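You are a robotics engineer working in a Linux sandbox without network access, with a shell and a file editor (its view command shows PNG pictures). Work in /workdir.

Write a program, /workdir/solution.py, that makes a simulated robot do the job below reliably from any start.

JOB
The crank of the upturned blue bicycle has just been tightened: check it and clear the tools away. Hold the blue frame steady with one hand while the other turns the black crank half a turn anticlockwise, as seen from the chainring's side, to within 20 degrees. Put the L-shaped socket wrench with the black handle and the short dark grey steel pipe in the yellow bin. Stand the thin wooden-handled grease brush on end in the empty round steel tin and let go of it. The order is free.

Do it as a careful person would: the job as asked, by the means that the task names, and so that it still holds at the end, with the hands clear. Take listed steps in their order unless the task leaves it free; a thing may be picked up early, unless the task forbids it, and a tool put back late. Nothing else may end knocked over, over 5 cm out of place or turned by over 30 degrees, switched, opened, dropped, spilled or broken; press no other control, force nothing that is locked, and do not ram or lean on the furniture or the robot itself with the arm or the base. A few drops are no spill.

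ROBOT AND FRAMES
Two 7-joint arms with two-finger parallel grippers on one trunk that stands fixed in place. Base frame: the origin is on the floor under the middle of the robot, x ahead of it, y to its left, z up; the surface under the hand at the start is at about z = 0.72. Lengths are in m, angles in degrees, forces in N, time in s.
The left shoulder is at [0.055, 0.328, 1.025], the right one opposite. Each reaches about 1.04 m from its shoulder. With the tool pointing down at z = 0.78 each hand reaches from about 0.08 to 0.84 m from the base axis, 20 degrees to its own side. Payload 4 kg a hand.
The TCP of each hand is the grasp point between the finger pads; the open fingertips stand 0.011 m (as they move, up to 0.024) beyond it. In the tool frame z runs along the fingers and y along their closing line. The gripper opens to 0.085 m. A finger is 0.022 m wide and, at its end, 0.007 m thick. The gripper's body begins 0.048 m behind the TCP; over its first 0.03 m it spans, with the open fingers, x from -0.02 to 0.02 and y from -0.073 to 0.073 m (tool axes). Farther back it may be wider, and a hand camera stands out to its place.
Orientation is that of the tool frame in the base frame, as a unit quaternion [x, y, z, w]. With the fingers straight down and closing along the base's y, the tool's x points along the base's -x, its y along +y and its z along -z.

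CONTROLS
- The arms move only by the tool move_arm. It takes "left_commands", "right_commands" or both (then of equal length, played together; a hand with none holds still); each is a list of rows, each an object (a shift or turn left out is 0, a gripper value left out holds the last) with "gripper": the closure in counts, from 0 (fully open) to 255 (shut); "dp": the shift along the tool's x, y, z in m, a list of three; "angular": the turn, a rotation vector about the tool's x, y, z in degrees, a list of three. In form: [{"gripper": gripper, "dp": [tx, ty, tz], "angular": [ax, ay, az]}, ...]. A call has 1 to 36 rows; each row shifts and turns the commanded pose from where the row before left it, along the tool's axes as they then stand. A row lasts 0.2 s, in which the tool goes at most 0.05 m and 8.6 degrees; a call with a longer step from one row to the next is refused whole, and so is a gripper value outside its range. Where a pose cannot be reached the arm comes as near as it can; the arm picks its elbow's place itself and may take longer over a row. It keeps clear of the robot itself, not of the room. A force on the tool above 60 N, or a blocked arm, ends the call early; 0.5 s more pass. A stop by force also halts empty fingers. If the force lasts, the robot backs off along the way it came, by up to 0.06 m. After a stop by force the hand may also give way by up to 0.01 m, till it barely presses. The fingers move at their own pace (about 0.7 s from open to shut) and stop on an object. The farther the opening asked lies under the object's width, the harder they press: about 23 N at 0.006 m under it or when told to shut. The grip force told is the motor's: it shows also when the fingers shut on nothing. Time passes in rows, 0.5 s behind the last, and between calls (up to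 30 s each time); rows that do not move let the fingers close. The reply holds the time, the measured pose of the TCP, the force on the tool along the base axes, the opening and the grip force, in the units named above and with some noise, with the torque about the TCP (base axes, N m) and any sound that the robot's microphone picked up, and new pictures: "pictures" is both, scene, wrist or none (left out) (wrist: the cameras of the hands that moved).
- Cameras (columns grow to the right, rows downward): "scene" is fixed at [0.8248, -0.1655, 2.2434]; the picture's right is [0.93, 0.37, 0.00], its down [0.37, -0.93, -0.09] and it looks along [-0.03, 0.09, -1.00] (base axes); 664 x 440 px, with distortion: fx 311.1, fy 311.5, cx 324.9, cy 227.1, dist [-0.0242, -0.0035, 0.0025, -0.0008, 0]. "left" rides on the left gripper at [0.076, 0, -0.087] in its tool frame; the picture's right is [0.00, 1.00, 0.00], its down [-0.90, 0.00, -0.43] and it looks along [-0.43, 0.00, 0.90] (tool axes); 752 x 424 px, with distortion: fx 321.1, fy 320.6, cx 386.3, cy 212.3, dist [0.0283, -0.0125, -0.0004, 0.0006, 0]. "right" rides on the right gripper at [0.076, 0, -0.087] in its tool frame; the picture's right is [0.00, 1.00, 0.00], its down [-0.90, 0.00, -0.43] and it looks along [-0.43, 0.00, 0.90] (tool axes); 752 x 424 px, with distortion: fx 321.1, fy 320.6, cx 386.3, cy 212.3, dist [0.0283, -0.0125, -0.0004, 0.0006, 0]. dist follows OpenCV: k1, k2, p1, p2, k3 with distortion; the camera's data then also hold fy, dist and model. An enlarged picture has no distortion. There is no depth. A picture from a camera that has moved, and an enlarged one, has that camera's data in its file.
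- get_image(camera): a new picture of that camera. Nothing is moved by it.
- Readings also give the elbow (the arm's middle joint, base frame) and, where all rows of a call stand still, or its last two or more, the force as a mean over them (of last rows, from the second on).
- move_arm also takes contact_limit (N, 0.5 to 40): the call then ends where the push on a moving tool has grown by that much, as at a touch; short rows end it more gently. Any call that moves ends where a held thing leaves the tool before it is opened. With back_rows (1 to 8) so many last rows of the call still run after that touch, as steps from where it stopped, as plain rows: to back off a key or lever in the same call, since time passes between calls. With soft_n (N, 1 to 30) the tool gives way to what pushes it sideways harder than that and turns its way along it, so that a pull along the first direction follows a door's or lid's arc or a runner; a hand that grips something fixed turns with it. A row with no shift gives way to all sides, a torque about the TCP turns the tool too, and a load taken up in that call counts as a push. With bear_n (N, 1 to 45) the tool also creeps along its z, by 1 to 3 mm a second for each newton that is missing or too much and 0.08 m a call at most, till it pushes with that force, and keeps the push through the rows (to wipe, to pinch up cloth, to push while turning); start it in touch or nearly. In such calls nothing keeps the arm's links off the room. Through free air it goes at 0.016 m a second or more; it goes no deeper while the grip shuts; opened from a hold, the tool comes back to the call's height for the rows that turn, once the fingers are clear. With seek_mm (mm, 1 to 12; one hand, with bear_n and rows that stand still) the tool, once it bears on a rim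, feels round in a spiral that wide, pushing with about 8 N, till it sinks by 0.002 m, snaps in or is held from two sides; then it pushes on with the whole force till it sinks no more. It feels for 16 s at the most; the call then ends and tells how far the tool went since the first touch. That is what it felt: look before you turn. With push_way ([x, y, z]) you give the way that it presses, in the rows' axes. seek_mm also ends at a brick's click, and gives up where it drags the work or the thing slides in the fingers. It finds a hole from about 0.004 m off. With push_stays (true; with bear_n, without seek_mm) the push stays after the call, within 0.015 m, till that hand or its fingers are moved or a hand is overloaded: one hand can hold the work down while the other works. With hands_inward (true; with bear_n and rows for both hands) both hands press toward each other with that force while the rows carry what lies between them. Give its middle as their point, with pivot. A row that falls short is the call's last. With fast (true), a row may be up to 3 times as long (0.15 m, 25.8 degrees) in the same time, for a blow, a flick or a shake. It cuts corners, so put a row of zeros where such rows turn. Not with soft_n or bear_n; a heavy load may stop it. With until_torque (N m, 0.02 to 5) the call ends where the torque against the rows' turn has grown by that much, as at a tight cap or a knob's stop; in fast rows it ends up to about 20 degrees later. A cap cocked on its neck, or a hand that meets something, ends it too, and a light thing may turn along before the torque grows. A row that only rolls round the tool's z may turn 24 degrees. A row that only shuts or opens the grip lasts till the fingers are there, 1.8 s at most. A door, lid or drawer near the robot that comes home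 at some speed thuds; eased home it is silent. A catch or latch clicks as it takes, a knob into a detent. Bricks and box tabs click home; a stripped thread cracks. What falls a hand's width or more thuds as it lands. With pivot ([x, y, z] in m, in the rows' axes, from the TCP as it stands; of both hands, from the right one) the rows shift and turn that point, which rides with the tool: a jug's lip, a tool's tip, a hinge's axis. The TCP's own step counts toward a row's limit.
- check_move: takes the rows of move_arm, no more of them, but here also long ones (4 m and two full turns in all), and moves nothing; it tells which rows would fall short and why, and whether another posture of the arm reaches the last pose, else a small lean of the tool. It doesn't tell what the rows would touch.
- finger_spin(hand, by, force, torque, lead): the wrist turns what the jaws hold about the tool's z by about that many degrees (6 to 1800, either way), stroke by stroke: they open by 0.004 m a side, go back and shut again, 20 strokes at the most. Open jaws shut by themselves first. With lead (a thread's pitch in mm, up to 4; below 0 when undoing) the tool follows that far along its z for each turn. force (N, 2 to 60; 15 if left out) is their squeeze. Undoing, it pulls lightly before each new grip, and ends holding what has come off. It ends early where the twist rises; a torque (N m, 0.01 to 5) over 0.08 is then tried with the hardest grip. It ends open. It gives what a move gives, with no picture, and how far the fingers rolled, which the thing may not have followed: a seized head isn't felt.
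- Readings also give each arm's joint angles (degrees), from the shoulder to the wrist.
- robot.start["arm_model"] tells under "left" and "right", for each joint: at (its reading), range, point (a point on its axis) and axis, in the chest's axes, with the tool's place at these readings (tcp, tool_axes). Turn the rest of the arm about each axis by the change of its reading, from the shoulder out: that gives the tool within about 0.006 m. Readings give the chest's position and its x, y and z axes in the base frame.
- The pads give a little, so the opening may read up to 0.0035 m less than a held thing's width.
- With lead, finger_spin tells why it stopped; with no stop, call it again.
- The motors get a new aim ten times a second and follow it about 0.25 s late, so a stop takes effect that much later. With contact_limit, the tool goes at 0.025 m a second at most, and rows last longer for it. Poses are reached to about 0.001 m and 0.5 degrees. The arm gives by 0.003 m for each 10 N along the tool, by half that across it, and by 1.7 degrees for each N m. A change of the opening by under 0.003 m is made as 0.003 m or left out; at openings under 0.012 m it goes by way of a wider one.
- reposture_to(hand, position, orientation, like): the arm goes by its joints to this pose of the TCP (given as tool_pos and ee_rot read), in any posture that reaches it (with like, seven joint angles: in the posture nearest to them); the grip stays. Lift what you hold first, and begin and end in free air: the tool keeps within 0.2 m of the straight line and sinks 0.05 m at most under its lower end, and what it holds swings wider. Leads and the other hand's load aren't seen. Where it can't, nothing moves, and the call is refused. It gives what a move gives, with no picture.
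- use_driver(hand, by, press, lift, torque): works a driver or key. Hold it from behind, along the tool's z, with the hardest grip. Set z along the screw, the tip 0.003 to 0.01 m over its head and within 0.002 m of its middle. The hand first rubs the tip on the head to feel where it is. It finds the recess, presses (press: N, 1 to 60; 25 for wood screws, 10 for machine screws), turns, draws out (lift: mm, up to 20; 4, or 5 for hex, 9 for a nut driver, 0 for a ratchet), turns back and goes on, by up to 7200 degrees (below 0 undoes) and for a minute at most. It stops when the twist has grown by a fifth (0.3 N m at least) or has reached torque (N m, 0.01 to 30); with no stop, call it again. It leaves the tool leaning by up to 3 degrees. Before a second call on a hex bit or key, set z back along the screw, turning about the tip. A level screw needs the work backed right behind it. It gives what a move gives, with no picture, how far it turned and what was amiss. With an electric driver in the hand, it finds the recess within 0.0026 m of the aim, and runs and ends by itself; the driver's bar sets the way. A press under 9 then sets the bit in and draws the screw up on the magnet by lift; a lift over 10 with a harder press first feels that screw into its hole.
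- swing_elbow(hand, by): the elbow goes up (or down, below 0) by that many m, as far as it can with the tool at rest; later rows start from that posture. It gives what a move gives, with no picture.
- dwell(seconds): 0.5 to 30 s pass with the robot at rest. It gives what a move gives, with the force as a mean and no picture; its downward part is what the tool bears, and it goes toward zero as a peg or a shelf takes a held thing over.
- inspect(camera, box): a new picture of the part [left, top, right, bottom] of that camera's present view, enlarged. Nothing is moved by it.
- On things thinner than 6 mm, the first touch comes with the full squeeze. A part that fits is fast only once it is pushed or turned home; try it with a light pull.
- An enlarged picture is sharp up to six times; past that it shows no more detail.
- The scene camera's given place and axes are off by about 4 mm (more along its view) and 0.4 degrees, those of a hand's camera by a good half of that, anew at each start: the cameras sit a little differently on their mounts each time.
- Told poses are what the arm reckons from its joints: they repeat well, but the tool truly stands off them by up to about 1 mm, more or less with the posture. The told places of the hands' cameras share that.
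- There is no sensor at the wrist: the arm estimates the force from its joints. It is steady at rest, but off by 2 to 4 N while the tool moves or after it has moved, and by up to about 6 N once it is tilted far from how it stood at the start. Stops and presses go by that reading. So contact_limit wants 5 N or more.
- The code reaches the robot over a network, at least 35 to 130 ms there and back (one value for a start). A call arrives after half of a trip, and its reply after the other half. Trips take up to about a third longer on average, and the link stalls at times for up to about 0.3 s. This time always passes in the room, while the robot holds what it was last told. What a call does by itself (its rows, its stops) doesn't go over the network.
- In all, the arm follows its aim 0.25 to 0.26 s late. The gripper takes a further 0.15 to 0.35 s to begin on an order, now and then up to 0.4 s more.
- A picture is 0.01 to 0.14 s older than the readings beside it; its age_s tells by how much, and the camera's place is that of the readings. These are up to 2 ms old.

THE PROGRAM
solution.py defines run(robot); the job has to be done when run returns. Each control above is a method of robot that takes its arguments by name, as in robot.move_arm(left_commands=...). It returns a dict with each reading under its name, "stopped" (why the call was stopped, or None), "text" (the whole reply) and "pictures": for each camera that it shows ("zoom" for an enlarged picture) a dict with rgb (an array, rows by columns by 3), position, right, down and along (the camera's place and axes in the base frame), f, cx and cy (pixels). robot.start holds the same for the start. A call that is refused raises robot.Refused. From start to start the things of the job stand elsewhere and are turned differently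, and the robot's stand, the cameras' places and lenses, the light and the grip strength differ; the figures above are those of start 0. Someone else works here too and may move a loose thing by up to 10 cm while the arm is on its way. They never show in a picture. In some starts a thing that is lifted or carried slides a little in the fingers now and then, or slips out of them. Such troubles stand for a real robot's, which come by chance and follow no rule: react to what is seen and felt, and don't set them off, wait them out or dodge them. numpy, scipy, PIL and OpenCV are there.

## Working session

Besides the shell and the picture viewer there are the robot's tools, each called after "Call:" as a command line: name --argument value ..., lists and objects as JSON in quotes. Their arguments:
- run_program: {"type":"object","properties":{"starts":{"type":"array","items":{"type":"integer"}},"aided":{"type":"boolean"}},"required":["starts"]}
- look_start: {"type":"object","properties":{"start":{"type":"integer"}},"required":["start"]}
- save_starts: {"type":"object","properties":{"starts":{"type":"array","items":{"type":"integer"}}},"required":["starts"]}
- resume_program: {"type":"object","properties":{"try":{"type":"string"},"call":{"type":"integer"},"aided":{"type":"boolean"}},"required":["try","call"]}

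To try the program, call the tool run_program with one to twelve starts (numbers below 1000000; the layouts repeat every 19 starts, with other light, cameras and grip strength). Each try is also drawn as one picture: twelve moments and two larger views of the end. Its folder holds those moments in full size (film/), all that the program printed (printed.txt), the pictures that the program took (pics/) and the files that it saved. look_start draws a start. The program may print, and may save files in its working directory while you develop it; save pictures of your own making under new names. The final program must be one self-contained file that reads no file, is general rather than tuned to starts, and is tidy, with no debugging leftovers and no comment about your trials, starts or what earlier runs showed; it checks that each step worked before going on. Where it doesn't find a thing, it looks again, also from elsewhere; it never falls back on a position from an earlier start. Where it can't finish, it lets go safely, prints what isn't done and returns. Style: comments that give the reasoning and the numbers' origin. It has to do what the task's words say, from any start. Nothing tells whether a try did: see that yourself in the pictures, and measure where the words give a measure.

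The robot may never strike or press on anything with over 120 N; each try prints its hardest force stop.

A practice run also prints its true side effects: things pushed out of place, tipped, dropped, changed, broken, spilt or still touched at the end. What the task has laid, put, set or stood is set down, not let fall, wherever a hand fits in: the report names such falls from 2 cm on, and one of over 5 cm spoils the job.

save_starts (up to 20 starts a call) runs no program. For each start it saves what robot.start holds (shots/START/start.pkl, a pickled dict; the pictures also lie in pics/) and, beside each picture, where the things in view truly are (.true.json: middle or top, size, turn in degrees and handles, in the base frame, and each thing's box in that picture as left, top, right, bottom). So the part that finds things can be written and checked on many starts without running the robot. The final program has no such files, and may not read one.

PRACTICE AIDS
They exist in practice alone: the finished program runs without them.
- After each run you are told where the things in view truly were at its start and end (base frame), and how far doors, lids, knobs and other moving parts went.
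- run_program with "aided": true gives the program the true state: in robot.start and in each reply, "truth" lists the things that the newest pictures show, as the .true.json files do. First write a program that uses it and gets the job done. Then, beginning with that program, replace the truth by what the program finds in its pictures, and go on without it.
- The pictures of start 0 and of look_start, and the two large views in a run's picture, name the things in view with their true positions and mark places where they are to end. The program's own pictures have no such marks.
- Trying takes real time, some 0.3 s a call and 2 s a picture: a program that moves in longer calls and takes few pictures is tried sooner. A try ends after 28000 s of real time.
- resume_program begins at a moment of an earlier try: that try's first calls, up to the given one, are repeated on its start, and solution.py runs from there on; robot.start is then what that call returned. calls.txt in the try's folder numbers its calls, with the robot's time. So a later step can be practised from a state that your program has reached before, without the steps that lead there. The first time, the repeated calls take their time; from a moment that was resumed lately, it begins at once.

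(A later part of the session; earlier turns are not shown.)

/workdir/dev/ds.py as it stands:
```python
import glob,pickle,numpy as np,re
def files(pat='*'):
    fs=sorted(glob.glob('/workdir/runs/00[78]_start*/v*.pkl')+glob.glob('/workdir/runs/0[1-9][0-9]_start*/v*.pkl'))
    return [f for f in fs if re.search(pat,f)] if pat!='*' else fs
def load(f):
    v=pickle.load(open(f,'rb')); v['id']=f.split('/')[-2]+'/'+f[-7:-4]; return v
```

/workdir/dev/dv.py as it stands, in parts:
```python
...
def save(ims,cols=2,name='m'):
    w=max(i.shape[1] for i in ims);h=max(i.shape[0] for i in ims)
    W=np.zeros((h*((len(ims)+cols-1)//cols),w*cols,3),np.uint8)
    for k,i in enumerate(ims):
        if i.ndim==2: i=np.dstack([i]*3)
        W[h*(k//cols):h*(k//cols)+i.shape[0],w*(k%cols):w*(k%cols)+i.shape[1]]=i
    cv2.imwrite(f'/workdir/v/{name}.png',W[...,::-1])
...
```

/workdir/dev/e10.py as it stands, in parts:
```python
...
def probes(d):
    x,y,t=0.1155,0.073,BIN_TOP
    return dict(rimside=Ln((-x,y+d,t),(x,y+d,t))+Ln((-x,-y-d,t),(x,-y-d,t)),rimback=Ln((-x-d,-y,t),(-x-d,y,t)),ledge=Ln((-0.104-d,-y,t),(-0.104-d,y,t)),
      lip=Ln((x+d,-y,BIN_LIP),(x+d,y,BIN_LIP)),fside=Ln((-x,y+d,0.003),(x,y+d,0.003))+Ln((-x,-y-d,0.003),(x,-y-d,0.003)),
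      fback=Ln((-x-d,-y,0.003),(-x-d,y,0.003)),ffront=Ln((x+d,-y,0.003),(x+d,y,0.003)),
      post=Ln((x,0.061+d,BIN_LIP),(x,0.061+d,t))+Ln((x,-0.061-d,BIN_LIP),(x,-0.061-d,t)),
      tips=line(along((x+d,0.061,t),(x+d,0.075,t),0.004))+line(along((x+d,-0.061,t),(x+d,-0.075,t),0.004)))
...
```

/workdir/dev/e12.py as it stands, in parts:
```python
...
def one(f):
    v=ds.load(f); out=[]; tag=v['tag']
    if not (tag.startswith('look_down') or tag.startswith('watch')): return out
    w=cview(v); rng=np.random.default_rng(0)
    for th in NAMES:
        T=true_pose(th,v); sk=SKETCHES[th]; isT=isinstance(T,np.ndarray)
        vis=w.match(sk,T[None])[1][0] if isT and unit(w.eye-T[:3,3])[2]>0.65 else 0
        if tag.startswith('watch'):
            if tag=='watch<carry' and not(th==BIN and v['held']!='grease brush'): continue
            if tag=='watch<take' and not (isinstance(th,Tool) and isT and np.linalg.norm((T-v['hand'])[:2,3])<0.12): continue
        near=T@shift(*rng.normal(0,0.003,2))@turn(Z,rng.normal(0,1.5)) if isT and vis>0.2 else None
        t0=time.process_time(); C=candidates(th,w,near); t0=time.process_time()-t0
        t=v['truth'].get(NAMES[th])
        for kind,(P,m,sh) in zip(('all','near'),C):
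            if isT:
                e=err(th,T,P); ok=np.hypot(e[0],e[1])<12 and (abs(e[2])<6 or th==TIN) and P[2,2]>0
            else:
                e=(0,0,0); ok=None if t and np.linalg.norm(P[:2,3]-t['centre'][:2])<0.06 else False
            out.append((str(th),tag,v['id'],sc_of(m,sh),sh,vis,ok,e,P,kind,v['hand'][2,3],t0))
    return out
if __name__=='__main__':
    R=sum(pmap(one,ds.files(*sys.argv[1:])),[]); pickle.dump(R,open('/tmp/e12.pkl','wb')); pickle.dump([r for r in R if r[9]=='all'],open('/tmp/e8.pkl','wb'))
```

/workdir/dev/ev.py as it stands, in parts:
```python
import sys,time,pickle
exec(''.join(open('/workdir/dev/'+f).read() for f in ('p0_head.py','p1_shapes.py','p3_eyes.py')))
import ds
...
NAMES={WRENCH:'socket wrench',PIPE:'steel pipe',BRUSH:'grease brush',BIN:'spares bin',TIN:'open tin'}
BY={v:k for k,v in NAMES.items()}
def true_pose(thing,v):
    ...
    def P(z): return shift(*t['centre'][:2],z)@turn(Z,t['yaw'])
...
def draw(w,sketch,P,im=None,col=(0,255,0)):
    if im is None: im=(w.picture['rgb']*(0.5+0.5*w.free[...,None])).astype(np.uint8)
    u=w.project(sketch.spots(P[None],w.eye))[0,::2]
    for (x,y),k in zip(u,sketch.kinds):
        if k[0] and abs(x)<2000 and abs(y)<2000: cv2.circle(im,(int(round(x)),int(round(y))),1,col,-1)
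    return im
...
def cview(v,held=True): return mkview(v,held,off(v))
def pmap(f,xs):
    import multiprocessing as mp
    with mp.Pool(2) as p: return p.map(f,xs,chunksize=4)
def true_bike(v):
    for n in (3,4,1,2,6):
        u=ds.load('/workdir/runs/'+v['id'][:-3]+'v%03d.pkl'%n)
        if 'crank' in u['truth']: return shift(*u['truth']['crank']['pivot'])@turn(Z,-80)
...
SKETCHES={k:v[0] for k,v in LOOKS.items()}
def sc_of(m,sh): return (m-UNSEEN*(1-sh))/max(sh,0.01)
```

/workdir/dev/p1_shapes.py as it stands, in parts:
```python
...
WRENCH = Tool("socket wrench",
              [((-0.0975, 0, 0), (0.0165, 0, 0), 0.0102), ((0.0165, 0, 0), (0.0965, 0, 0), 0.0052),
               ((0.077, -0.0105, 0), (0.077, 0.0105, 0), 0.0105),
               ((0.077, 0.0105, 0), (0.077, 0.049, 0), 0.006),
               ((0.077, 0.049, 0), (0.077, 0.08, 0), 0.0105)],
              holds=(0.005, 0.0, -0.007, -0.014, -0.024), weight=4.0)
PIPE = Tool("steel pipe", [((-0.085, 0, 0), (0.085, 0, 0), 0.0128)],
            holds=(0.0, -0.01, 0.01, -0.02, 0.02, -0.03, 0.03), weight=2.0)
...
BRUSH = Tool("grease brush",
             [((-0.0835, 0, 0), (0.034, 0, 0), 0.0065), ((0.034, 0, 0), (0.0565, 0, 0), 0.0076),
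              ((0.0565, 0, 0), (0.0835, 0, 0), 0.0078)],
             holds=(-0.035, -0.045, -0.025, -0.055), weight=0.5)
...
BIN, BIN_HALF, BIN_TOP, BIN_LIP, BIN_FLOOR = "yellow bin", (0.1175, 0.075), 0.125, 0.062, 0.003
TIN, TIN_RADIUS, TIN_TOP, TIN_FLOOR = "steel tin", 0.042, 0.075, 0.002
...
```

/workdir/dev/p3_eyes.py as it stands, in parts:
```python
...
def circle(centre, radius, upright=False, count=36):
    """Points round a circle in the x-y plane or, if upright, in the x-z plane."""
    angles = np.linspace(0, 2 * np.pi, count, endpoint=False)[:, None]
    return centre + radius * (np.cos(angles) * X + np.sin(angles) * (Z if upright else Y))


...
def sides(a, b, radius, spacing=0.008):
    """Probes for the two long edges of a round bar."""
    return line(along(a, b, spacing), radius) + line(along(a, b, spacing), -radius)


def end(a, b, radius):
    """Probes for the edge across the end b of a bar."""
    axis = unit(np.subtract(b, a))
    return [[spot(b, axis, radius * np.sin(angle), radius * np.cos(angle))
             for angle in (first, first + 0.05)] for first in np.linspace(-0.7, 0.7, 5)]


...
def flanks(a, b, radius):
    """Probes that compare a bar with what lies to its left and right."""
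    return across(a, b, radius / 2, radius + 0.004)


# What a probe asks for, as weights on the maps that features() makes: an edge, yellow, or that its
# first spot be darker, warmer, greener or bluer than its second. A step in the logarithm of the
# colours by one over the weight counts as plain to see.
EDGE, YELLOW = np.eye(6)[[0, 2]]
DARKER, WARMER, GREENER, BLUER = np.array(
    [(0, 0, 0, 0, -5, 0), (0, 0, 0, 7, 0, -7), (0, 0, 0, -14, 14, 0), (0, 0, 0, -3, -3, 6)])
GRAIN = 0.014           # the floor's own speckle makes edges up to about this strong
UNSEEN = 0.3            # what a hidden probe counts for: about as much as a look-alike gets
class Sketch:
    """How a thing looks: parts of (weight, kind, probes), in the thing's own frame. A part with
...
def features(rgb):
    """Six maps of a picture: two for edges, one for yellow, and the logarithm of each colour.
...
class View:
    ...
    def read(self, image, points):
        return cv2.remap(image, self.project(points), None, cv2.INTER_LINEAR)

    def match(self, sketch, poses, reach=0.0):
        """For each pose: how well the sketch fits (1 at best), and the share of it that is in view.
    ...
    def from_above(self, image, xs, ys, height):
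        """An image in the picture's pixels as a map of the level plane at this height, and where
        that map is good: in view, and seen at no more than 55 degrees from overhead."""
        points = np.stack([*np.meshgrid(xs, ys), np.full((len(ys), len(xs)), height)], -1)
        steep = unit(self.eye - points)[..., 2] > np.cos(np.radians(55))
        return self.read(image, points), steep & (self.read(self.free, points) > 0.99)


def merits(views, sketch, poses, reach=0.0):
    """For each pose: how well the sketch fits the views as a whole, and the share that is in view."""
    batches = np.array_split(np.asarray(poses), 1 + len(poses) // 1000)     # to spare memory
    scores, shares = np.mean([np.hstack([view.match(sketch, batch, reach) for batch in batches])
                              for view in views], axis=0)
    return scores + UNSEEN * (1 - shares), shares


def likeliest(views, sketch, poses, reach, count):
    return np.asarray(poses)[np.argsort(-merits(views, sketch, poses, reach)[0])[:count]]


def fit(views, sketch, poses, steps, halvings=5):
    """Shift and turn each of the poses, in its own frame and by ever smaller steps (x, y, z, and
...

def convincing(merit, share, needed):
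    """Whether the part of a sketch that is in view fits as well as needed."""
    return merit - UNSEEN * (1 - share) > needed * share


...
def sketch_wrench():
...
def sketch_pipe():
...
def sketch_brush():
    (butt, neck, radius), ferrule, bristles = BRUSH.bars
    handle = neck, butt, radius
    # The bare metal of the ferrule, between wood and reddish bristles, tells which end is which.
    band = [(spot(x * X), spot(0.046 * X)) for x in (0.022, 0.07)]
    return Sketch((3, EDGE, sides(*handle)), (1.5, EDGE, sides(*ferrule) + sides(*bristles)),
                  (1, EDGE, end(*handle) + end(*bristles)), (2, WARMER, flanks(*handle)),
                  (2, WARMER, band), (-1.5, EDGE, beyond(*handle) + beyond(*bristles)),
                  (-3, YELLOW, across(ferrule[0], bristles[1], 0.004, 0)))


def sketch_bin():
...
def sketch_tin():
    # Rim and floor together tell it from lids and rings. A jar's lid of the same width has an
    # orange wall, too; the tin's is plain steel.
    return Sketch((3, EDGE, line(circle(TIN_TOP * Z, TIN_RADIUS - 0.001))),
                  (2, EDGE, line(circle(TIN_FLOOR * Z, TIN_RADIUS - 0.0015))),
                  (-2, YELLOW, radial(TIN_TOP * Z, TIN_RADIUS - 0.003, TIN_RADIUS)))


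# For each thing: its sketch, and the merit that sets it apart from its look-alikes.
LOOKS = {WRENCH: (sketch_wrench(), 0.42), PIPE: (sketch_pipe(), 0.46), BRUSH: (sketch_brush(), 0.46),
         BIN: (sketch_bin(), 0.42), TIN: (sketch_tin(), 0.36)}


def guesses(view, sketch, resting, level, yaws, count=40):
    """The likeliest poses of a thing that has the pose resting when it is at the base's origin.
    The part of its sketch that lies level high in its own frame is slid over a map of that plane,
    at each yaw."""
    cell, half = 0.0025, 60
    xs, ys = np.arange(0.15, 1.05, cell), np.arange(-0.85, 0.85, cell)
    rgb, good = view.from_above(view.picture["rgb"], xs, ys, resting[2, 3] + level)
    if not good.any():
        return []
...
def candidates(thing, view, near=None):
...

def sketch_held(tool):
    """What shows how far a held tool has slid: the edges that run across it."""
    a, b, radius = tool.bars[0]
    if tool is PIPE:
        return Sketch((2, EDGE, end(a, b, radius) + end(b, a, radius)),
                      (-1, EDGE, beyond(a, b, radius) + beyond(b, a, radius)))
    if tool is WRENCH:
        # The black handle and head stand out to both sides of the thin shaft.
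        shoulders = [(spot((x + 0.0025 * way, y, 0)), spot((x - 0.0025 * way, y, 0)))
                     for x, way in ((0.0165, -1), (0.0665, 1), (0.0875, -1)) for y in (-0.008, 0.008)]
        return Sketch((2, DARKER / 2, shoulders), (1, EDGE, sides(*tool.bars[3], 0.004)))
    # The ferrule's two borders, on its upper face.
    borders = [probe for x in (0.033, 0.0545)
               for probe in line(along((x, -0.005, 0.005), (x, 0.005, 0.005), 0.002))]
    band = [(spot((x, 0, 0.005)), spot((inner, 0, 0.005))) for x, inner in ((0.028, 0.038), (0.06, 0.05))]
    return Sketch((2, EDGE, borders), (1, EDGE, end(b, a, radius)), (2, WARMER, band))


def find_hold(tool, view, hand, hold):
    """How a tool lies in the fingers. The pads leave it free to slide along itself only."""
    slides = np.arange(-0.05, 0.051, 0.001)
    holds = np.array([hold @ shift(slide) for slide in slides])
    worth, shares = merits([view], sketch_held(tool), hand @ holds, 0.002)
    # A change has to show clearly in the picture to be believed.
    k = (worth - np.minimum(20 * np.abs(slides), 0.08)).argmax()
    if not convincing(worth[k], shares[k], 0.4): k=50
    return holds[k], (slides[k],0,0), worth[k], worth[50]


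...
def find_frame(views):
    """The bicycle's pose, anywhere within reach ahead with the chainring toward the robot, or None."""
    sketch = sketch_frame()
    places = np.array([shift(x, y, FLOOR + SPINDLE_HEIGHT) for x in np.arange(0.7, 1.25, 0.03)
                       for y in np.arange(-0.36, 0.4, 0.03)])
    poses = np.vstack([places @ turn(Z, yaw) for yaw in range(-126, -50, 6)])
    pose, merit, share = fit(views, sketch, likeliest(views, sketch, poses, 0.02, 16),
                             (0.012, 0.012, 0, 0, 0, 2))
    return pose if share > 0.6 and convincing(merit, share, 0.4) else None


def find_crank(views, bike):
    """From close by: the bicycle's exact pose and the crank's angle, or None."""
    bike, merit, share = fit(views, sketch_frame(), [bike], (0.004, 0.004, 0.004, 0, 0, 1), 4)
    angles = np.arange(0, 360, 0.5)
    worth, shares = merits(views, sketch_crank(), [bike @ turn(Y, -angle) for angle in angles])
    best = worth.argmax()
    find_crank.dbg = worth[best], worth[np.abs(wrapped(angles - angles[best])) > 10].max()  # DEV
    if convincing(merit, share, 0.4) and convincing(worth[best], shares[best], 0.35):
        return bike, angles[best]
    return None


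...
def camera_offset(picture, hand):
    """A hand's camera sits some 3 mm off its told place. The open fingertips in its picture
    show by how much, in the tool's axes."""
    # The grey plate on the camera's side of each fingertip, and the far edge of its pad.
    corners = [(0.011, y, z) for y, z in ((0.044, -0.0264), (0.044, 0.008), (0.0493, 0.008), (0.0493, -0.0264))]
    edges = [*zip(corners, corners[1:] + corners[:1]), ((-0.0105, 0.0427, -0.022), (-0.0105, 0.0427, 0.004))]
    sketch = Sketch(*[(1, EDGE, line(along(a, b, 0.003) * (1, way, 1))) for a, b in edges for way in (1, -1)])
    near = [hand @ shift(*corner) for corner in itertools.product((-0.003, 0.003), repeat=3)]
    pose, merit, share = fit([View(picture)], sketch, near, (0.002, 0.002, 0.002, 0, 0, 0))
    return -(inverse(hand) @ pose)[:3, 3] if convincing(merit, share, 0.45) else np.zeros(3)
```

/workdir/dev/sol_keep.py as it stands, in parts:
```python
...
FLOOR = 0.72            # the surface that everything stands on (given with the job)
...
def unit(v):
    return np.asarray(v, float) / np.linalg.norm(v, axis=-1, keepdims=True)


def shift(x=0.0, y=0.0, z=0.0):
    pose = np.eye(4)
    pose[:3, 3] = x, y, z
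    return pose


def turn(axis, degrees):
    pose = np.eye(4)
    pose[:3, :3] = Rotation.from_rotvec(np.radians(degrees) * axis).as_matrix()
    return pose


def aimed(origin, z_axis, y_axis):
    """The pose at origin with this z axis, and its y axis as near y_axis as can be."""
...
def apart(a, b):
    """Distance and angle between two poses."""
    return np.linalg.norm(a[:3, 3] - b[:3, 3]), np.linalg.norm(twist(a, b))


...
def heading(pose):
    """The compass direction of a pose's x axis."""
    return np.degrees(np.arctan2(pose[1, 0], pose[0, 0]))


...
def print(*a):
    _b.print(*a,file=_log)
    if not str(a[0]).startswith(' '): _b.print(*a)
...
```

```bash
cd /workdir/dev; cat > e12r.py <<'E'
import pickle,numpy as np,collections
R=pickle.load(open('/tmp/e12.pkl','rb'))
f=lambda x:round(float(x),2)
for th in sorted({r[0] for r in R}):
    rs=[r for r in R if r[0]==th and r[9]=='all' and r[1].startswith('look_down')]; need=0.8 if 'bin' in th else 0.93
    inbin=lambda r: r[1]=='look_down<clear_away' 
    T=sorted([r for r in rs if r[6] and r[4]>=need and not inbin(r)],key=lambda r:r[3]); F=sorted([r for r in rs if r[6] is not None and not r[6] and r[4]>=need],key=lambda r:-r[3])
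    M=[r for r in rs if r[5]>0.97 and not r[6] and not inbin(r)]
    print(th,'t',f(np.mean([r[11] for r in rs])),'true',len(T),np.percentile([r[3] for r in T],[5,50]).round(2),[(r[2][3:],f(r[3])) for r in T[:4]])
    print('   false',[(r[2][3:],f(r[3]),f(r[4]),r[8][:2,3].round(2).tolist()) for r in F[:6]])
    print('   missed',[(r[2][3:],f(r[3]),np.round(r[7]).tolist()) for r in M[:6]],len(M))
    G=collections.defaultdict(list)
    for r in R:
        if r[0]==th and (r[1].startswith('watch') or inbin(r) and r[5]>0.5): G[r[1],r[10]>0.85,r[9]].append(r)
    for k,g in sorted(G.items()):
        e=np.array([r[7] for r in g]); o=sorted(g,key=lambda r:r[3])
        print('  ',k,len(g),'ok',sum(bool(r[6]) for r in g),'sc',np.percentile([r[3] for r in g],[0,5,50]).round(2),'sh',np.percentile([r[4] for r in g],[0,5,50]).round(2),'e95',np.percentile(np.abs(e),95,axis=0).round(1),'max',np.abs(e).max(0).round(1),[r[2][3:] for r in o[:2]])
E
python3 e12r.py
```

```text
grease brush t 0.57 true 66 [0.61 0.69] [('_start75/008', 0.6), ('_start51/010', 0.61), ('_start81/012', 0.61), ('_start14/008', 0.61)]
   false [('_start88/045', 0.56, 1.0, [0.58, 0.02]), ('_start51/040', 0.55, 1.0, [0.56, 0.06]), ('_start36/012', 0.53, 1.0, [0.63, -0.36]), ('_start28/008', 0.52, 0.96, [0.43, -0.2]), ('_start48/016', 0.52, 1.0, [0.2, 0.25]), ('_start76/041', 0.51, 1.0, [0.37, -0.48])]
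   missed [('_start36/009', 0.32, [-193.0, 388.0, -124.0]), ('_start36/012', 0.53, [-246.0, 238.0, 179.0]), ('_start36/015', 0.48, [-224.0, 196.0, 170.0]), ('_start95/013', 0.49, [-295.0, -64.0, -106.0])] 4
   ('look_down<clear_away', np.True_, 'all') 24 ok 24 sc [0.61 0.61 0.7 ] sh [0.77 0.79 0.98] e95 [5.8 5.1 1.5] max [6.2 5.4 1.9] ['_start12/022', '_start88/023']
   ('look_down<clear_away', np.True_, 'near') 24 ok 24 sc [0.61 0.61 0.7 ] sh [0.78 0.79 0.98] e95 [5.7 5.3 1.5] max [6.1 5.6 1.8] ['_start12/022', '_start88/023']
   ('watch<take', np.False_, 'all') 31 ok 29 sc [0.39 0.74 0.8 ] sh [0.02 0.76 0.91] e95 [10.8  8.5  2.1] max [ 30.2 214.1 174.2] ['_start36/034', '_start81/032']
   ('watch<take', np.False_, 'near') 31 ok 30 sc [0.73 0.77 0.81] sh [0.42 0.79 0.91] e95 [2.5 2.2 1.2] max [ 3.3 15.4  1.7] ['_start81/032', '_start14/024']
   ('watch<take', np.True_, 'all') 33 ok 33 sc [0.67 0.71 0.76] sh [1. 1. 1.] e95 [4.1 2.7 1.1] max [6.  3.1 1.2] ['_start14/023', '_start10/035']
   ('watch<take', np.True_, 'near') 33 ok 33 sc [0.67 0.71 0.76] sh [1. 1. 1.] e95 [3.8 2.8 1.1] max [5.9 3.2 1.2] ['_start14/023', '_start10/035']
socket wrench t 1.35 true 11 [0.59 0.67] [('_start76/010', 0.54), ('_start54/010', 0.64), ('_start48/010', 0.66), ('_start51/010', 0.67)]
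   false [('_start88/016', 0.42, 1.0, [0.4, -0.07]), ('_start88/008', 0.41, 1.0, [0.4, -0.07]), ('_start1/030', 0.39, 1.0, [0.17, -0.36]), ('_start6/032', 0.39, 1.0, [0.17, -0.29]), ('_start75/008', 0.38, 1.0, [0.4, 0.24]), ('_start12/008', 0.38, 1.0, [0.18, 0.22])]
   missed [] 0
   ('watch<take', np.False_, 'all') 32 ok 32 sc [0.55 0.61 0.7 ] sh [0.75 0.88 1.  ] e95 [4.1 1.7 0.6] max [6.6 2.3 0.6] ['_start76/018', '_start54/018']
   ('watch<take', np.False_, 'near') 32 ok 32 sc [0.56 0.61 0.72] sh [0.75 0.88 1.  ] e95 [3.5 1.7 0.6] max [3.9 2.1 0.6] ['_start76/018', '_start54/018']
   ('watch<take', np.True_, 'all') 33 ok 33 sc [0.51 0.61 0.72] sh [0.86 1.   1.  ] e95 [3.9 2.3 0.7] max [4.4 2.6 3.3] ['_start1/009', '_start76/017']
   ('watch<take', np.True_, 'near') 33 ok 33 sc [0.59 0.63 0.72] sh [0.86 1.   1.  ] e95 [3.8 2.3 0.7] max [4.3 2.8 0.7] ['_start76/017', '_start54/017']
steel pipe t 0.6 true 3 [0.6  0.74] [('_start54/010', 0.58), ('_start41/010', 0.74), ('_start34/010', 0.76)]
   false [('_start16/015', 0.44, 1.0, [0.17, 0.33]), ('_start8/018', 0.42, 0.94, [0.54, 0.39]), ('_start34/023', 0.42, 0.93, [0.42, 0.37]), ('_start54/023', 0.41, 1.0, [0.17, 0.33]), ('_start4/031', 0.41, 0.95, [0.21, -0.16]), ('_start10/024', 0.41, 1.0, [0.29, 0.55])]
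   missed [] 0
   ('watch<take', np.False_, 'all') 63 ok 61 sc [0.59 0.66 0.77] sh [0.47 0.47 0.91] e95 [10.3  1.8  0.6] max [19.3  3.4  0.6] ['_start54/025', '_start10/029']
   ('watch<take', np.False_, 'near') 63 ok 63 sc [0.6  0.66 0.76] sh [0.46 0.47 0.91] e95 [4.6 1.8 0.5] max [5.8 3.5 0.6] ['_start54/025', '_start10/029']
   ('watch<take', np.True_, 'all') 63 ok 63 sc [0.56 0.63 0.73] sh [0.75 0.76 1.  ] e95 [2.3 2.5 0.7] max [3.6 3.  0.8] ['_start54/024', '_start16/016']
   ('watch<take', np.True_, 'near') 63 ok 63 sc [0.56 0.63 0.73] sh [0.75 0.76 1.  ] e95 [2.1 2.4 0.7] max [2.7 3.1 0.8] ['_start54/024', '_start16/016']
steel tin t 0.13 true 74 [0.42 0.55] [('_start51/040', 0.37), ('_start81/040', 0.4), ('_start41/040', 0.41), ('_start54/041', 0.42)]
   false [('_start95/010', 0.34, 1.0, [0.83, -0.28]), ('_start41/010', 0.33, 1.0, [0.83, -0.32]), ('_start28/010', 0.33, 1.0, [0.83, -0.28]), ('_start76/010', 0.32, 1.0, [0.83, -0.28]), ('_start34/010', 0.29, 1.0, [0.83, -0.29]), ('_start54/010', 0.29, 1.0, [0.83, -0.33])]
   missed [] 0
   ('look_down<clear_away', np.True_, 'all') 39 ok 36 sc [0.16 0.21 0.53] sh [0.74 0.75 1.  ] e95 [31.1 45.1  4. ] max [200.7 420.    4. ] ['_start88/030', '_start88/023']
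   ('look_down<clear_away', np.True_, 'near') 39 ok 39 sc [0.4  0.44 0.53] sh [0.7  0.73 1.  ] e95 [3.4 2.7 5. ] max [3.9 3.1 5.1] ['_start10/043', '_start88/030']
yellow bin t 0.69 true 46 [0.55 0.73] [('_start6/039', 0.52), ('_start88/011', 0.54), ('_start88/046', 0.55), ('_start88/016', 0.57)]
   false []
   missed [] 0
   ('look_down<clear_away', np.True_, 'all') 66 ok 60 sc [0.42 0.57 0.72] sh [0.55 0.58 0.73] e95 [ 12.8   2.5 179.7] max [ 25.9   3.6 179.9] ['_start88/023', '_start88/030']
   ('look_down<clear_away', np.True_, 'near') 66 ok 66 sc [0.41 0.54 0.72] sh [0.55 0.6  0.73] e95 [3.1 2.6 0.6] max [4.4 3.8 0.8] ['_start88/030', '_start88/023']
   ('watch<carry', np.True_, 'all') 69 ok 10 sc [0.46 0.57 0.7 ] sh [0.25 0.28 0.39] e95 [102.    2.7 179.9] max [110.9 122.3 180. ] ['_start88/028', '_start75/028']
   ('watch<carry', np.True_, 'near') 69 ok 69 sc [0.34 0.59 0.72] sh [0.22 0.24 0.33] e95 [3.3 2.1 0.6] max [5.4 8.1 1.4] ['_start88/028', '_start88/021']
```

```bash
cd /workdir/dev; cat > e9.py <<'E'
from ev import *
R=pickle.load(open('/tmp/e12.pkl','rb'))
ims=[]
for a in sys.argv[1:]:
    n,i=a.split(':'); rs=[r for r in R if n in r[0] and r[2].endswith('start'+i)]; r=rs[0]; th=[t for t in NAMES if str(t)==r[0]][0]
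    v=ds.load('/workdir/runs/'+r[2].replace('/','/v')+'.pkl'); w=cview(v); T=true_pose(th,v); sk=SKETCHES[th]; im=None
    def parts(P):
        w.match(sk,P[None]); return [round(float((w.marks[0]*w.seen[0])[sk.part==k].sum()/max(w.seen[0][sk.part==k].sum(),1e-3)),2) for k in range(sk.part.max()+1)]
    print(a,end=' ')
    for r,c in zip(rs,((255,0,0),(0,255,0))):
        im=draw(w,sk,r[8],im,c); print('|',r[9],round(r[3],2),round(r[4],2),np.round(r[7]),parts(r[8]),end=' ')
    print(); ims.append(cv2.resize(im,None,fx=0.7,fy=0.7,interpolation=cv2.INTER_AREA))
save(ims,3)
E
python3 e9.py brush:81/032 brush:36/034 brush:36/009 brush:36/012 brush:95/013 brush:28/008 brush:48/016 bin:88/028 bin:88/021
```

```text
brush:81/032 | all 0.71 0.95 [-5.  2.  1.] [0.6, 0.36, 0.13, 0.98, 0.97, 0.0, 0.0] | near 0.73 0.91 [-1.  2. -0.] [0.53, 0.34, 0.52, 0.98, 0.99, 0.01, 0.0] 
brush:36/034 | all 0.39 0.02 [ 16. 214. 174.] [0.26, 0.0, 0.0, 0.0, 0.0, 0.0, 0.0] | near 0.89 0.82 [2. 1. 1.] [0.61, 0.66, 0.77, 0.98, 0.98, 0.0, 0.0] 
brush:36/009 | all 0.32 0.81 [-193.  388. -124.] [0.12, 0.19, 0.25, 0.24, 0.65, 0.0, 0.0] | near 0.74 1.0 [-2. -0.  1.] [0.61, 0.48, 0.7, 0.95, 0.99, 0.04, 0.0] 
brush:36/012 | all 0.53 1.0 [-246.  238.  179.] [0.47, 0.17, 0.24, 0.72, 0.92, 0.08, 0.0] | near 0.69 1.0 [-1.  0.  1.] [0.55, 0.52, 0.38, 0.94, 0.95, 0.04, 0.0] 
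brush:95/013 | all 0.49 0.81 [-295.  -64. -106.] [0.45, 0.25, -0.28, 0.68, 0.47, 0.0, 0.0] | near 0.62 1.0 [ 0. -3.  0.] [0.41, 0.5, 0.33, 0.98, 0.87, 0.05, 0.0] 
brush:28/008 | all 0.52 0.96 [-51.   2. 179.] [0.59, -0.02, 0.1, 0.93, 0.5, 0.03, 0.0] | near 0.83 0.62 [-5.  2. -0.] [0.61, 0.32, 0.17, 0.93, 0.99, 0.01, 0.0] 
brush:48/016 | all 0.52 1.0 [-131.  472.  -63.] [0.47, 0.07, -0.14, 0.96, 0.87, 0.08, 0.0] 
bin:88/028 | all 0.46 0.34 [  17. -122.  180.] [0.52, 0.04, -0.01, 0.95, 1.0] | near 0.34 0.34 [0. 8. 1.] [0.14, 0.0, 0.2, 0.96, 0.0] 
bin:88/021 | all 0.55 0.42 [-97.   1.   0.] [0.49, 0.06, 0.17, 0.59, 0.97] | near 0.46 0.37 [-3.  1.  0.] [0.43, 0.0, 0.55, 0.5, 0.0] 
```

View /workdir/v/m.png

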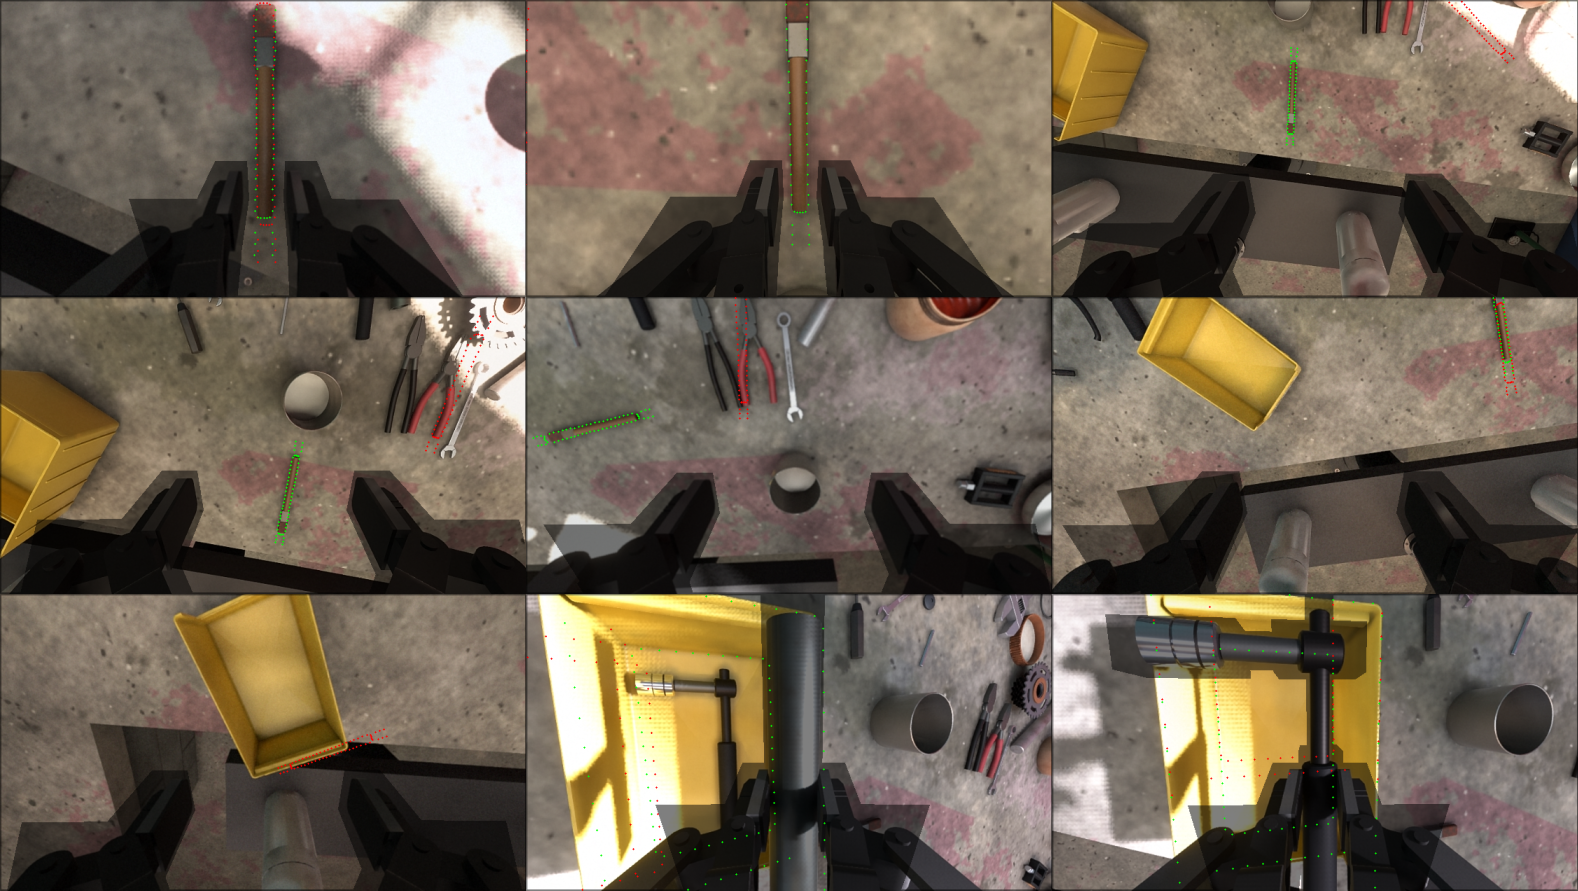

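```bash
cd /workdir/dev; python3 - <<'E'
s=open('p3_eyes.py').read()
a=s.index('def guesses('); b=s.index('def sketch_held(')
s=s[:a]+'''def guesses(view, sketch, resting, level, yaws):
    """Poses worth a closer look, for a thing that has the pose resting at the base's origin. The
    edges of its sketch that lie level high in its frame are slid over a map of that plane."""
    cell, half = 0.0025, 60
    xs, ys = np.arange(0.15, 1.05, cell), np.arange(-0.85, 0.85, cell)
    rgb, good = view.from_above(view.picture["rgb"], xs, ys, resting[2, 3] + level)
    if not good.any():
        return []
    left, top, width, height = cv2.boundingRect(good.astype(np.uint8))
    part = np.s_[top:top + height, left:left + width]
    maps = cv2.GaussianBlur(features(rgb[part])[..., :3] * good[part][..., None], (0, 0), 1.0)
    maps = cv2.copyMakeBorder(maps, half, half, half, half, cv2.BORDER_CONSTANT)
    used = (np.abs(sketch.probes[:, 0, 2] - level) < 0.01) & sketch.kinds[:, :3].any(1)
    edge, _, yellow = sketch.kinds[used, :3].T
    poses = []
    for yaw in yaws:
        turned = turn(Z, yaw) @ resting
        spots = sketch.spots(turned[None], 100 * Z)[0].reshape(-1, 2, 3)[used]
        dx, dy = unit(spots[:, 1, :2] - spots[:, 0, :2]).T
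        wanted = np.column_stack([edge * (dx * dx - dy * dy), edge * 2 * dx * dy, yellow])
        score = np.zeros((height, width), np.float32)
        for (u, v), weights in zip((spots[:, 0, :2] / cell).round().astype(int) + half,
                                   wanted * sketch.weights[used, None]):
            score += cv2.transform(maps[v:v + height, u:u + width], weights[None])
        peaks = np.flatnonzero((score == cv2.dilate(score, np.ones((7, 7), np.uint8))) & (score > 0))
        poses += [shift(xs[left + k % width], ys[top + k // width]) @ turned
                  for k in peaks[np.argsort(-score.flat[peaks])[:40]]]
    return poses


def find(thing, view, near=None):
    """A thing on the floor, as (pose, by how much it fits better than a look-alike would), or
    None. Where it is expected, near a given pose, it may be largely hidden and needs less proof."""
    sketch, needed = LOOKS[thing]
    steps = np.array((0.004, 0.004, 0, 0, 0, 0 if thing == TIN else 3))
    resting = shift(z=FLOOR + (thing.radius if isinstance(thing, Tool) else 0))
    level, turns = {BIN: (BIN_TOP, 360), TIN: (TIN_TOP, 1), PIPE: (0, 180)}.get(thing, (0, 360))
    poses = [pose for side_up in ((0, 180) if thing is WRENCH else (0,))
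             for pose in guesses(view, sketch, resting @ turn(X, side_up), level, range(0, turns, 5))]
    starts = [(near, 0.2, SURE)] if near is not None else []
    if poses:
        best, _, _ = fit([view], sketch, likeliest([view], sketch, poses, 0.004, 24), steps)
        starts.append((best, 0.85, 0))
    found = []
    for start, least_share, credit in starts:
        # From all round it, because the shadow beside a thing makes a second, poorer fit.
        around = [start @ shift(y=aside) @ turn(Z, yaw) for aside in (0, -0.006, 0.006) for yaw in (0, -4, 4)]
        pose, merit, share = fit([view], sketch, around, steps / 2, 4)
        find.dbg.append((pose,merit,share))  # DEV
        if share > least_share:
            found.append((pose, in_view(merit, share) + credit - needed))
    return max((entry for entry in found if entry[1] > 0), key=lambda entry: entry[1], default=None)
find.dbg=[]  # DEV


def find_standing(view, tin):
    """The brush where it stands in the tin, given as find() gives it. Only its handle shows, and
    not even that from within 20 degrees of its own direction."""
    butt, _, radius = BRUSH.bars[0]
    handle = (0, 0, 0), butt, radius
    sketch = Sketch((3, EDGE, sides(*handle)), (0.7, EDGE, end(*handle)),
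                    (1, WARMER, flanks(*handle)), (1, YELLOWER, flanks(*handle)))
    room, length = TIN_RADIUS - radius, BRUSH.bars[-1][1][0]
    feet = [foot for off, count in ((0, 1), (room / 2, 6), (room, 12))
            for foot in circle(TIN_FLOOR * Z, off, count=count)]
    poses = np.array([tin @ aimed(foot, rim - foot, Y) @ turn(Y, 90) @ shift(-length)
                      for foot in feet for rim in circle(TIN_TOP * Z, room, count=48)])
    sight = (unit(poses[:, :3, 3] - view.eye) * poses[:, :3, 0]).sum(1)
    poses = likeliest([view], sketch, poses[sight < np.cos(np.radians(20))], 0.006, 12)
    pose, merit, share = fit([view], sketch, poses, (0, 0.003, 0.003, 0, 2, 2), 4)
    find_standing.dbg = pose, merit, share  # DEV
    margin = in_view(merit, share) - 0.45
    return (pose, margin) if share > 0.8 and margin > 0 else None


'''+s[b:]
s=s.replace('''def convincing(merit, share, needed):
    """Whether the part of a sketch that is in view fits as well as needed."""
    return merit - UNSEEN * (1 - share) > needed * share
''','''def in_view(merit, share):
    """How well the part of a sketch that is in view fits."""
    return (merit - UNSEEN * (1 - share)) / max(share, 0.01)
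''')
s=s.replace("convincing(worth[k], shares[k], 0.4): k=50","in_view(worth[k], shares[k])>0.45: k=50")
s=s.replace("convincing(merit, share, 0.4) else","in_view(merit, share) > 0.4 else")
s=s.replace("convincing(merit, share, 0.4) and convincing(worth[best], shares[best], 0.35)","in_view(merit, share) > 0.4 and in_view(worth[best], shares[best]) > 0.35")
s=s.replace("convincing(merit, share, 0.45)","in_view(merit, share) > 0.45")
s=s.replace('''DARKER, WARMER, GREENER, BLUER = np.array(
    [(0, 0, 0, 0, -5, 0), (0, 0, 0, 7, 0, -7), (0, 0, 0, -14, 14, 0), (0, 0, 0, -3, -3, 6)])''','''DARKER, WARMER, YELLOWER, GREENER, BLUER = (np.array((0, 0, 0, *weights)) for weights in (
    (0, -5, 0), (7, 0, -7), (0, 12, -12), (-14, 14, 0), (-3, -3, 6)))''')
s=s.replace("darker, warmer, greener or bluer","darker, warmer, yellower, greener or bluer")
s=s.replace('''(1, EDGE, end(*handle) + end(*bristles)), (2, WARMER, flanks(*handle)),
                  (2, WARMER, band),''','''(1, EDGE, end(*handle) + end(*bristles)), (0.7, WARMER, flanks(*handle)),
                  (1.5, YELLOWER, flanks(*handle)), (2, WARMER, band),''')
s=s.replace('''LOOKS = {WRENCH: (sketch_wrench(), 0.42), PIPE: (sketch_pipe(), 0.46), BRUSH: (sketch_brush(), 0.46),
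         BIN: (sketch_bin(), 0.42), TIN: (sketch_tin(), 0.36)}
''','''LOOKS = {WRENCH: (sketch_wrench(), 0.46), PIPE: (sketch_pipe(), 0.48), BRUSH: (sketch_brush(), 0.53),
         BIN: (sketch_bin(), 0.47), TIN: (sketch_tin(), 0.36)}
SURE = 0.06             # a thing that fits this much better than that needs no second look
''')
open('p3_eyes.py','w').write(s)
e=open('e12.py').read()
e=e.replace("C=candidates(th,w,near);","find.dbg=[]; find(th,w,near); C=find.dbg[::-1];")
e=e.replace("    for th in NAMES:\n","    for th in [t for t in NAMES if len(sys.argv)<3 or sys.argv[2] in str(t)]:\n").replace("ds.files(*sys.argv[1:])","ds.files(*sys.argv[1:2])")
open('e12.py','w').write(e)
E
cat > e14.py <<'E'
from ev import *
import glob
def one(d):
    V=[ds.load(f) for f in sorted(glob.glob(d+'/v*.pkl'))]; out=[]; exp={}
    for v in V:
        if v['tag'].startswith('lay_in_bin'): exp[BY[v['held']]]=v['hand']@v['hold']; last=BY[v['held']]
        if v['tag']=='look_down<clear_away' and 'last' in locals() and last:
            P=exp[last]; near=shift(*P[:2,3],FLOOR+last.radius)@turn(Z,heading(P)); find.dbg=[]; r=find(last,cview(v),near)
            out.append((str(last),v['id'],r[1] if r else -1,[(round(float(sc_of(m,s)),2),round(float(s),2),round(apart(near,p)[0]*1000)) for p,m,s in find.dbg])); last=None
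        t=v['truth'].get('open tin'); b=v['truth'].get('grease brush')
        if t and v['tag'].startswith('look_down'):
            w=cview(v); T=true_pose(TIN,v)
            if w.match(SKETCHES[TIN],T[None])[1][0]<0.9: continue
            up=bool(b and b['tilt']>60 and b['tilt']<120 and not v['held'])
            r=find_standing(w,T); P,m,s=find_standing.dbg
            out.append(('stand' if up else 'empty',v['id'],sc_of(m,s) if s>0.8 else -1,(round(float(s),2),round(float(np.linalg.norm(P[:3,3]-b['centre'])*1000)) if up else 0, round(float(np.degrees(np.arccos(-P[2,0])))))))
    return out
R=sum(pmap(one,sorted({f[:-9] for f in ds.files()})),[])
for k in sorted({r[0] for r in R}):
    rs=sorted([r for r in R if r[0]==k],key=lambda r:r[2]*(-1 if k=='empty' else 1))
    print(k,len(rs),np.percentile([r[2] for r in rs],[0,10,50,90,100]).round(2))
    for r in rs[:14 if k=='stand' else 6]: print('   ',r[1],round(r[2],2),r[3])
E
time python3 e14.py; time python3 e12.py '01[05]_' brush; python3 e12r.py
```

```text
empty 54 [-1.   -1.    0.3   0.62  0.8 ]
    015_start48/009 0.8 (1.0, 0, 22)
    008_start0/031 0.78 (1.0, 0, 33)
    015_start41/009 0.74 (1.0, 0, 13)
    015_start81/009 0.64 (1.0, 0, 10)
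    015_start48/015 0.64 (1.0, 0, 4)
    015_start76/009 0.63 (1.0, 0, 17)
socket wrench 31 [0.26 0.31 0.34 0.37 0.41]
    015_start95/023 0.26 [(0.66, 1.0, 3), (0.66, 1.0, 3)]
    008_start10/024 0.31 [(0.71, 1.0, 5), (0.72, 1.0, 7)]
    010_start17/015 0.31 [(0.71, 1.0, 2), (0.71, 1.0, 2)]
    007_start6/015 0.31 [(0.71, 0.96, 3), (0.71, 0.96, 3)]
    008_start0/015 0.31 [(0.71, 1.0, 3), (0.72, 1.0, 3)]
    015_start34/023 0.32 [(0.72, 0.93, 5), (0.72, 0.93, 5)]
stand 54 [-1.    0.68  0.8   0.87  0.92]
    008_start9/031 -1 (0.7, 1, 14)
    015_start28/039 -1 (0.73, 19, 22)
    015_start48/039 -1 (0.73, 17, 27)
    015_start41/039 0.65 (1.0, 15, 8)
    015_start36/041 0.67 (1.0, 9, 4)
    015_start75/041 0.68 (1.0, 20, 29)
    015_start34/043 0.69 (1.0, 8, 8)
    015_start48/040 0.71 (1.0, 11, 8)
    015_start75/040 0.71 (1.0, 9, 10)
    015_start51/039 0.71 (1.0, 20, 3)
    015_start41/040 0.72 (1.0, 7, 10)
    010_start12/031 0.72 (1.0, 12, 6)
    008_start7/031 0.74 (1.0, 14, 16)
    015_start81/039 0.74 (1.0, 15, 6)
steel pipe 31 [-1.    0.14  0.25  0.36  0.42]
    008_start2/022 -1 [(0.31, 0.81, 12), (0.67, 0.83, 24)]
    010_start14/022 0.11 [(0.53, 1.0, 9), (0.54, 1.0, 24)]
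    015_start75/030 0.12 [(0.54, 1.0, 16), (0.54, 1.0, 16)]
    008_start10/034 0.14 [(0.34, 1.0, 8), (0.62, 1.0, 22)]
    007_start6/022 0.16 [(0.58, 0.94, 21), (0.62, 0.93, 22)]
    010_start18/022 0.16 [(0.58, 1.0, 8), (0.59, 1.0, 8)]
grease brush t 0.63 true 63 [0.62 0.7 ] [('_start81/012', 0.61), ('_start75/008', 0.61), ('_start81/014', 0.61), ('_start88/008', 0.62)]
   false [('_start88/045', 0.57, 1.0, [0.58, 0.02]), ('_start51/040', 0.55, 1.0, [0.56, 0.06]), ('_start36/042', 0.54, 1.0, [0.56, -0.02]), ('_start54/040', 0.54, 1.0, [0.29, -0.23]), ('_start76/041', 0.53, 1.0, [0.37, -0.48]), ('_start95/041', 0.53, 1.0, [0.38, -0.48])]
   missed [] 0
   ('look_down<clear_away', np.True_, 'all') 18 ok 18 sc [0.61 0.61 0.69] sh [0.85 0.85 1.  ] e95 [4.9 4.4 1.6] max [5.2 5.6 1.9] ['_start12/022', '_start88/023']
   ('look_down<clear_away', np.True_, 'near') 18 ok 18 sc [0.61 0.61 0.68] sh [0.85 0.85 1.  ] e95 [4.7 4.1 1.7] max [5.3 4.2 1.8] ['_start12/022', '_start12/015']
   ('watch<take', np.False_, 'all') 20 ok 19 sc [0.73 0.77 0.8 ] sh [0.73 0.8  0.91] e95 [4.4 2.9 1.3] max [30.4 14.5  2.9] ['_start81/032', '_start48/032']
   ('watch<take', np.False_, 'near') 20 ok 19 sc [0.73 0.78 0.8 ] sh [0.42 0.76 0.91] e95 [2.1 3.  1.2] max [ 2.5 15.3  1.8] ['_start81/032', '_start28/032']
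   ('watch<take', np.True_, 'all') 21 ok 21 sc [0.68 0.72 0.76] sh [1. 1. 1.] e95 [3.6 2.9 1.2] max [5.8 3.1 1.3] ['_start14/023', '_start95/031']
   ('watch<take', np.True_, 'near') 21 ok 21 sc [0.68 0.72 0.76] sh [1. 1. 1.] e95 [3.6 3.  1.2] max [5.9 3.2 1.2] ['_start14/023', '_start95/031']
real	0m45.902s
user	1m25.746s
sys	0m2.702s

real	1m29.191s
user	2m50.047s
sys	0m5.567s
```

```bash
cd /workdir/dev; python3 - <<'E'
s=open('p3_eyes.py').read()
a=s.index('def find_standing('); b=s.index('def sketch_held(')
s=s[:a]+'''def find_standing(views, tin):
    """The pose of the brush where it stands in the tin, or None. Only its handle shows. It takes
    views from two sides, since in one alone anything that lies behind the tin can stand in for it."""
    butt, _, radius = BRUSH.bars[0]
    handle = (0, 0, 0), butt, radius
    sketch = Sketch((3, EDGE, sides(*handle)), (0.7, EDGE, end(*handle)),
                    (1, WARMER, flanks(*handle)), (1, YELLOWER, flanks(*handle)))
    room, length = TIN_RADIUS - radius, BRUSH.bars[-1][1][0]
    feet = [foot for off, count in ((0, 1), (room / 2, 6), (room, 12))
            for foot in circle(TIN_FLOOR * Z, off, count=count)]
    poses = [tin @ aimed(foot, rim - foot, Y) @ turn(Y, 90) @ shift(-length)
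             for foot in feet for rim in circle(TIN_TOP * Z, room, count=48)]
    pose, _, _ = fit(views, sketch, likeliest(views, sketch, poses, 0.006, 12), (0, 0.003, 0.003, 0, 2, 2), 4)
    find_standing.dbg = pose, [merits([view], sketch, [pose])[0][0] for view in views]  # DEV
    return pose if all(merits([view], sketch, [pose])[0][0] > 0.4 for view in views) else None


'''+s[b:]
open('p3_eyes.py','w').write(s)
E
cat > e15.py <<'E'
from ev import *
import glob
def one(d):
    V=[ds.load(f) for f in sorted(glob.glob(d+'/v*.pkl'))]; out=[]
    def go(vs):
        T=true_pose(TIN,vs[0]); r=find_standing([cview(v) for v in vs],T); P,m=find_standing.dbg; b=vs[0]['truth'].get('grease brush')
        return '%.2f/%.2f'%tuple(m)+(' e%d t%d'%(np.linalg.norm(P[:3,3]-b['centre'])*1000,np.degrees(np.arccos(-P[2,0]))) if b and b['tilt']>60 and b['tilt']<120 else '')
    E=[v for v in V[7:16] if 'open tin' in v['truth'] and cview(v).match(SKETCHES[TIN],true_pose(TIN,v)[None])[1][0]>0.9]
    return d[-7:]+' '+go(V[-2:])+' | '+' '.join(go(p) for p in itertools.combinations(E,2))
print('\n'.join(pmap(one,sorted(glob.glob('/workdir/runs/015*')))))
E
python3 e15.py; python3 - <<'E'
import pickle
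for r in pickle.load(open('/tmp/e12.pkl','rb')):
    if r[1]=='watch<take' and (abs(r[7][1])>8 or r[4]<0.7): print(r[2],r[3:8],r[9:11])
E
```

```text
start28 0.77/0.75 e2 t10 | 0.52/0.00 0.49/0.08 0.19/0.33
start34 0.68/0.68 e4 t9 | 0.64/-0.02 0.40/0.28 0.64/0.01 0.52/0.02 0.26/0.18 0.04/0.54
start36 0.66/0.63 e2 t9 | 0.41/0.12 0.26/0.46 0.29/0.22 0.37/0.30 0.07/0.37 0.12/0.44 0.28/0.11 0.45/0.13 0.34/0.02 0.23/0.18
start41 0.67/0.67 e3 t11 | 0.66/0.04 0.72/-0.01 0.34/0.06
start48 0.66/0.66 e2 t10 | 0.78/0.02 0.72/0.20 0.50/0.39
start51 0.65/0.78 e3 t9 | 0.38/0.17
start54 0.65/0.63 e1 t10 | 0.30/0.54 0.29/0.55 0.30/0.45 -0.04/0.55 0.42/0.15 0.57/0.06
start75 0.72/0.59 e8 t8 | 0.44/0.13 0.38/0.01 0.39/0.08 0.37/0.18 0.16/0.21 0.15/0.60 0.25/0.11 0.43/0.07 0.25/0.26 0.14/0.16
start76 0.73/0.71 e3 t12 | 0.52/0.11 0.62/0.15 0.49/0.17 0.44/0.26 0.38/0.06 0.26/0.44
start81 0.61/0.73 e3 t12 | 0.01/0.72 0.63/0.00 0.71/0.03
start88 0.72/0.77 e4 t6 | 0.29/0.38 0.30/0.55 0.30/0.30 0.30/0.41 0.64/0.01 0.38/0.27 0.42/0.12 0.54/0.28 0.43/0.08 0.28/0.36
start95 0.76/0.73 e2 t12 | 0.04/0.48 0.21/0.23 0.58/0.14 0.51/0.18 0.04/0.29 0.21/0.36
015_start88/032 (np.float64(0.8492565109281172), np.float64(0.726106639839034), np.float64(0.4336762764084507), np.False_, (np.float64(-30.42614265738891), np.float64(14.524206780334781), np.float64(2.875))) ('all', np.float64(0.7896))
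015_start88/032 (np.float64(0.886226550306927), np.float64(0.4242957746478873), np.float64(0.4336762764084507), np.False_, (np.float64(-0.11195157335339156), np.float64(15.321093570298705), np.float64(1.8356339756649334))) ('near', np.float64(0.7896))
```

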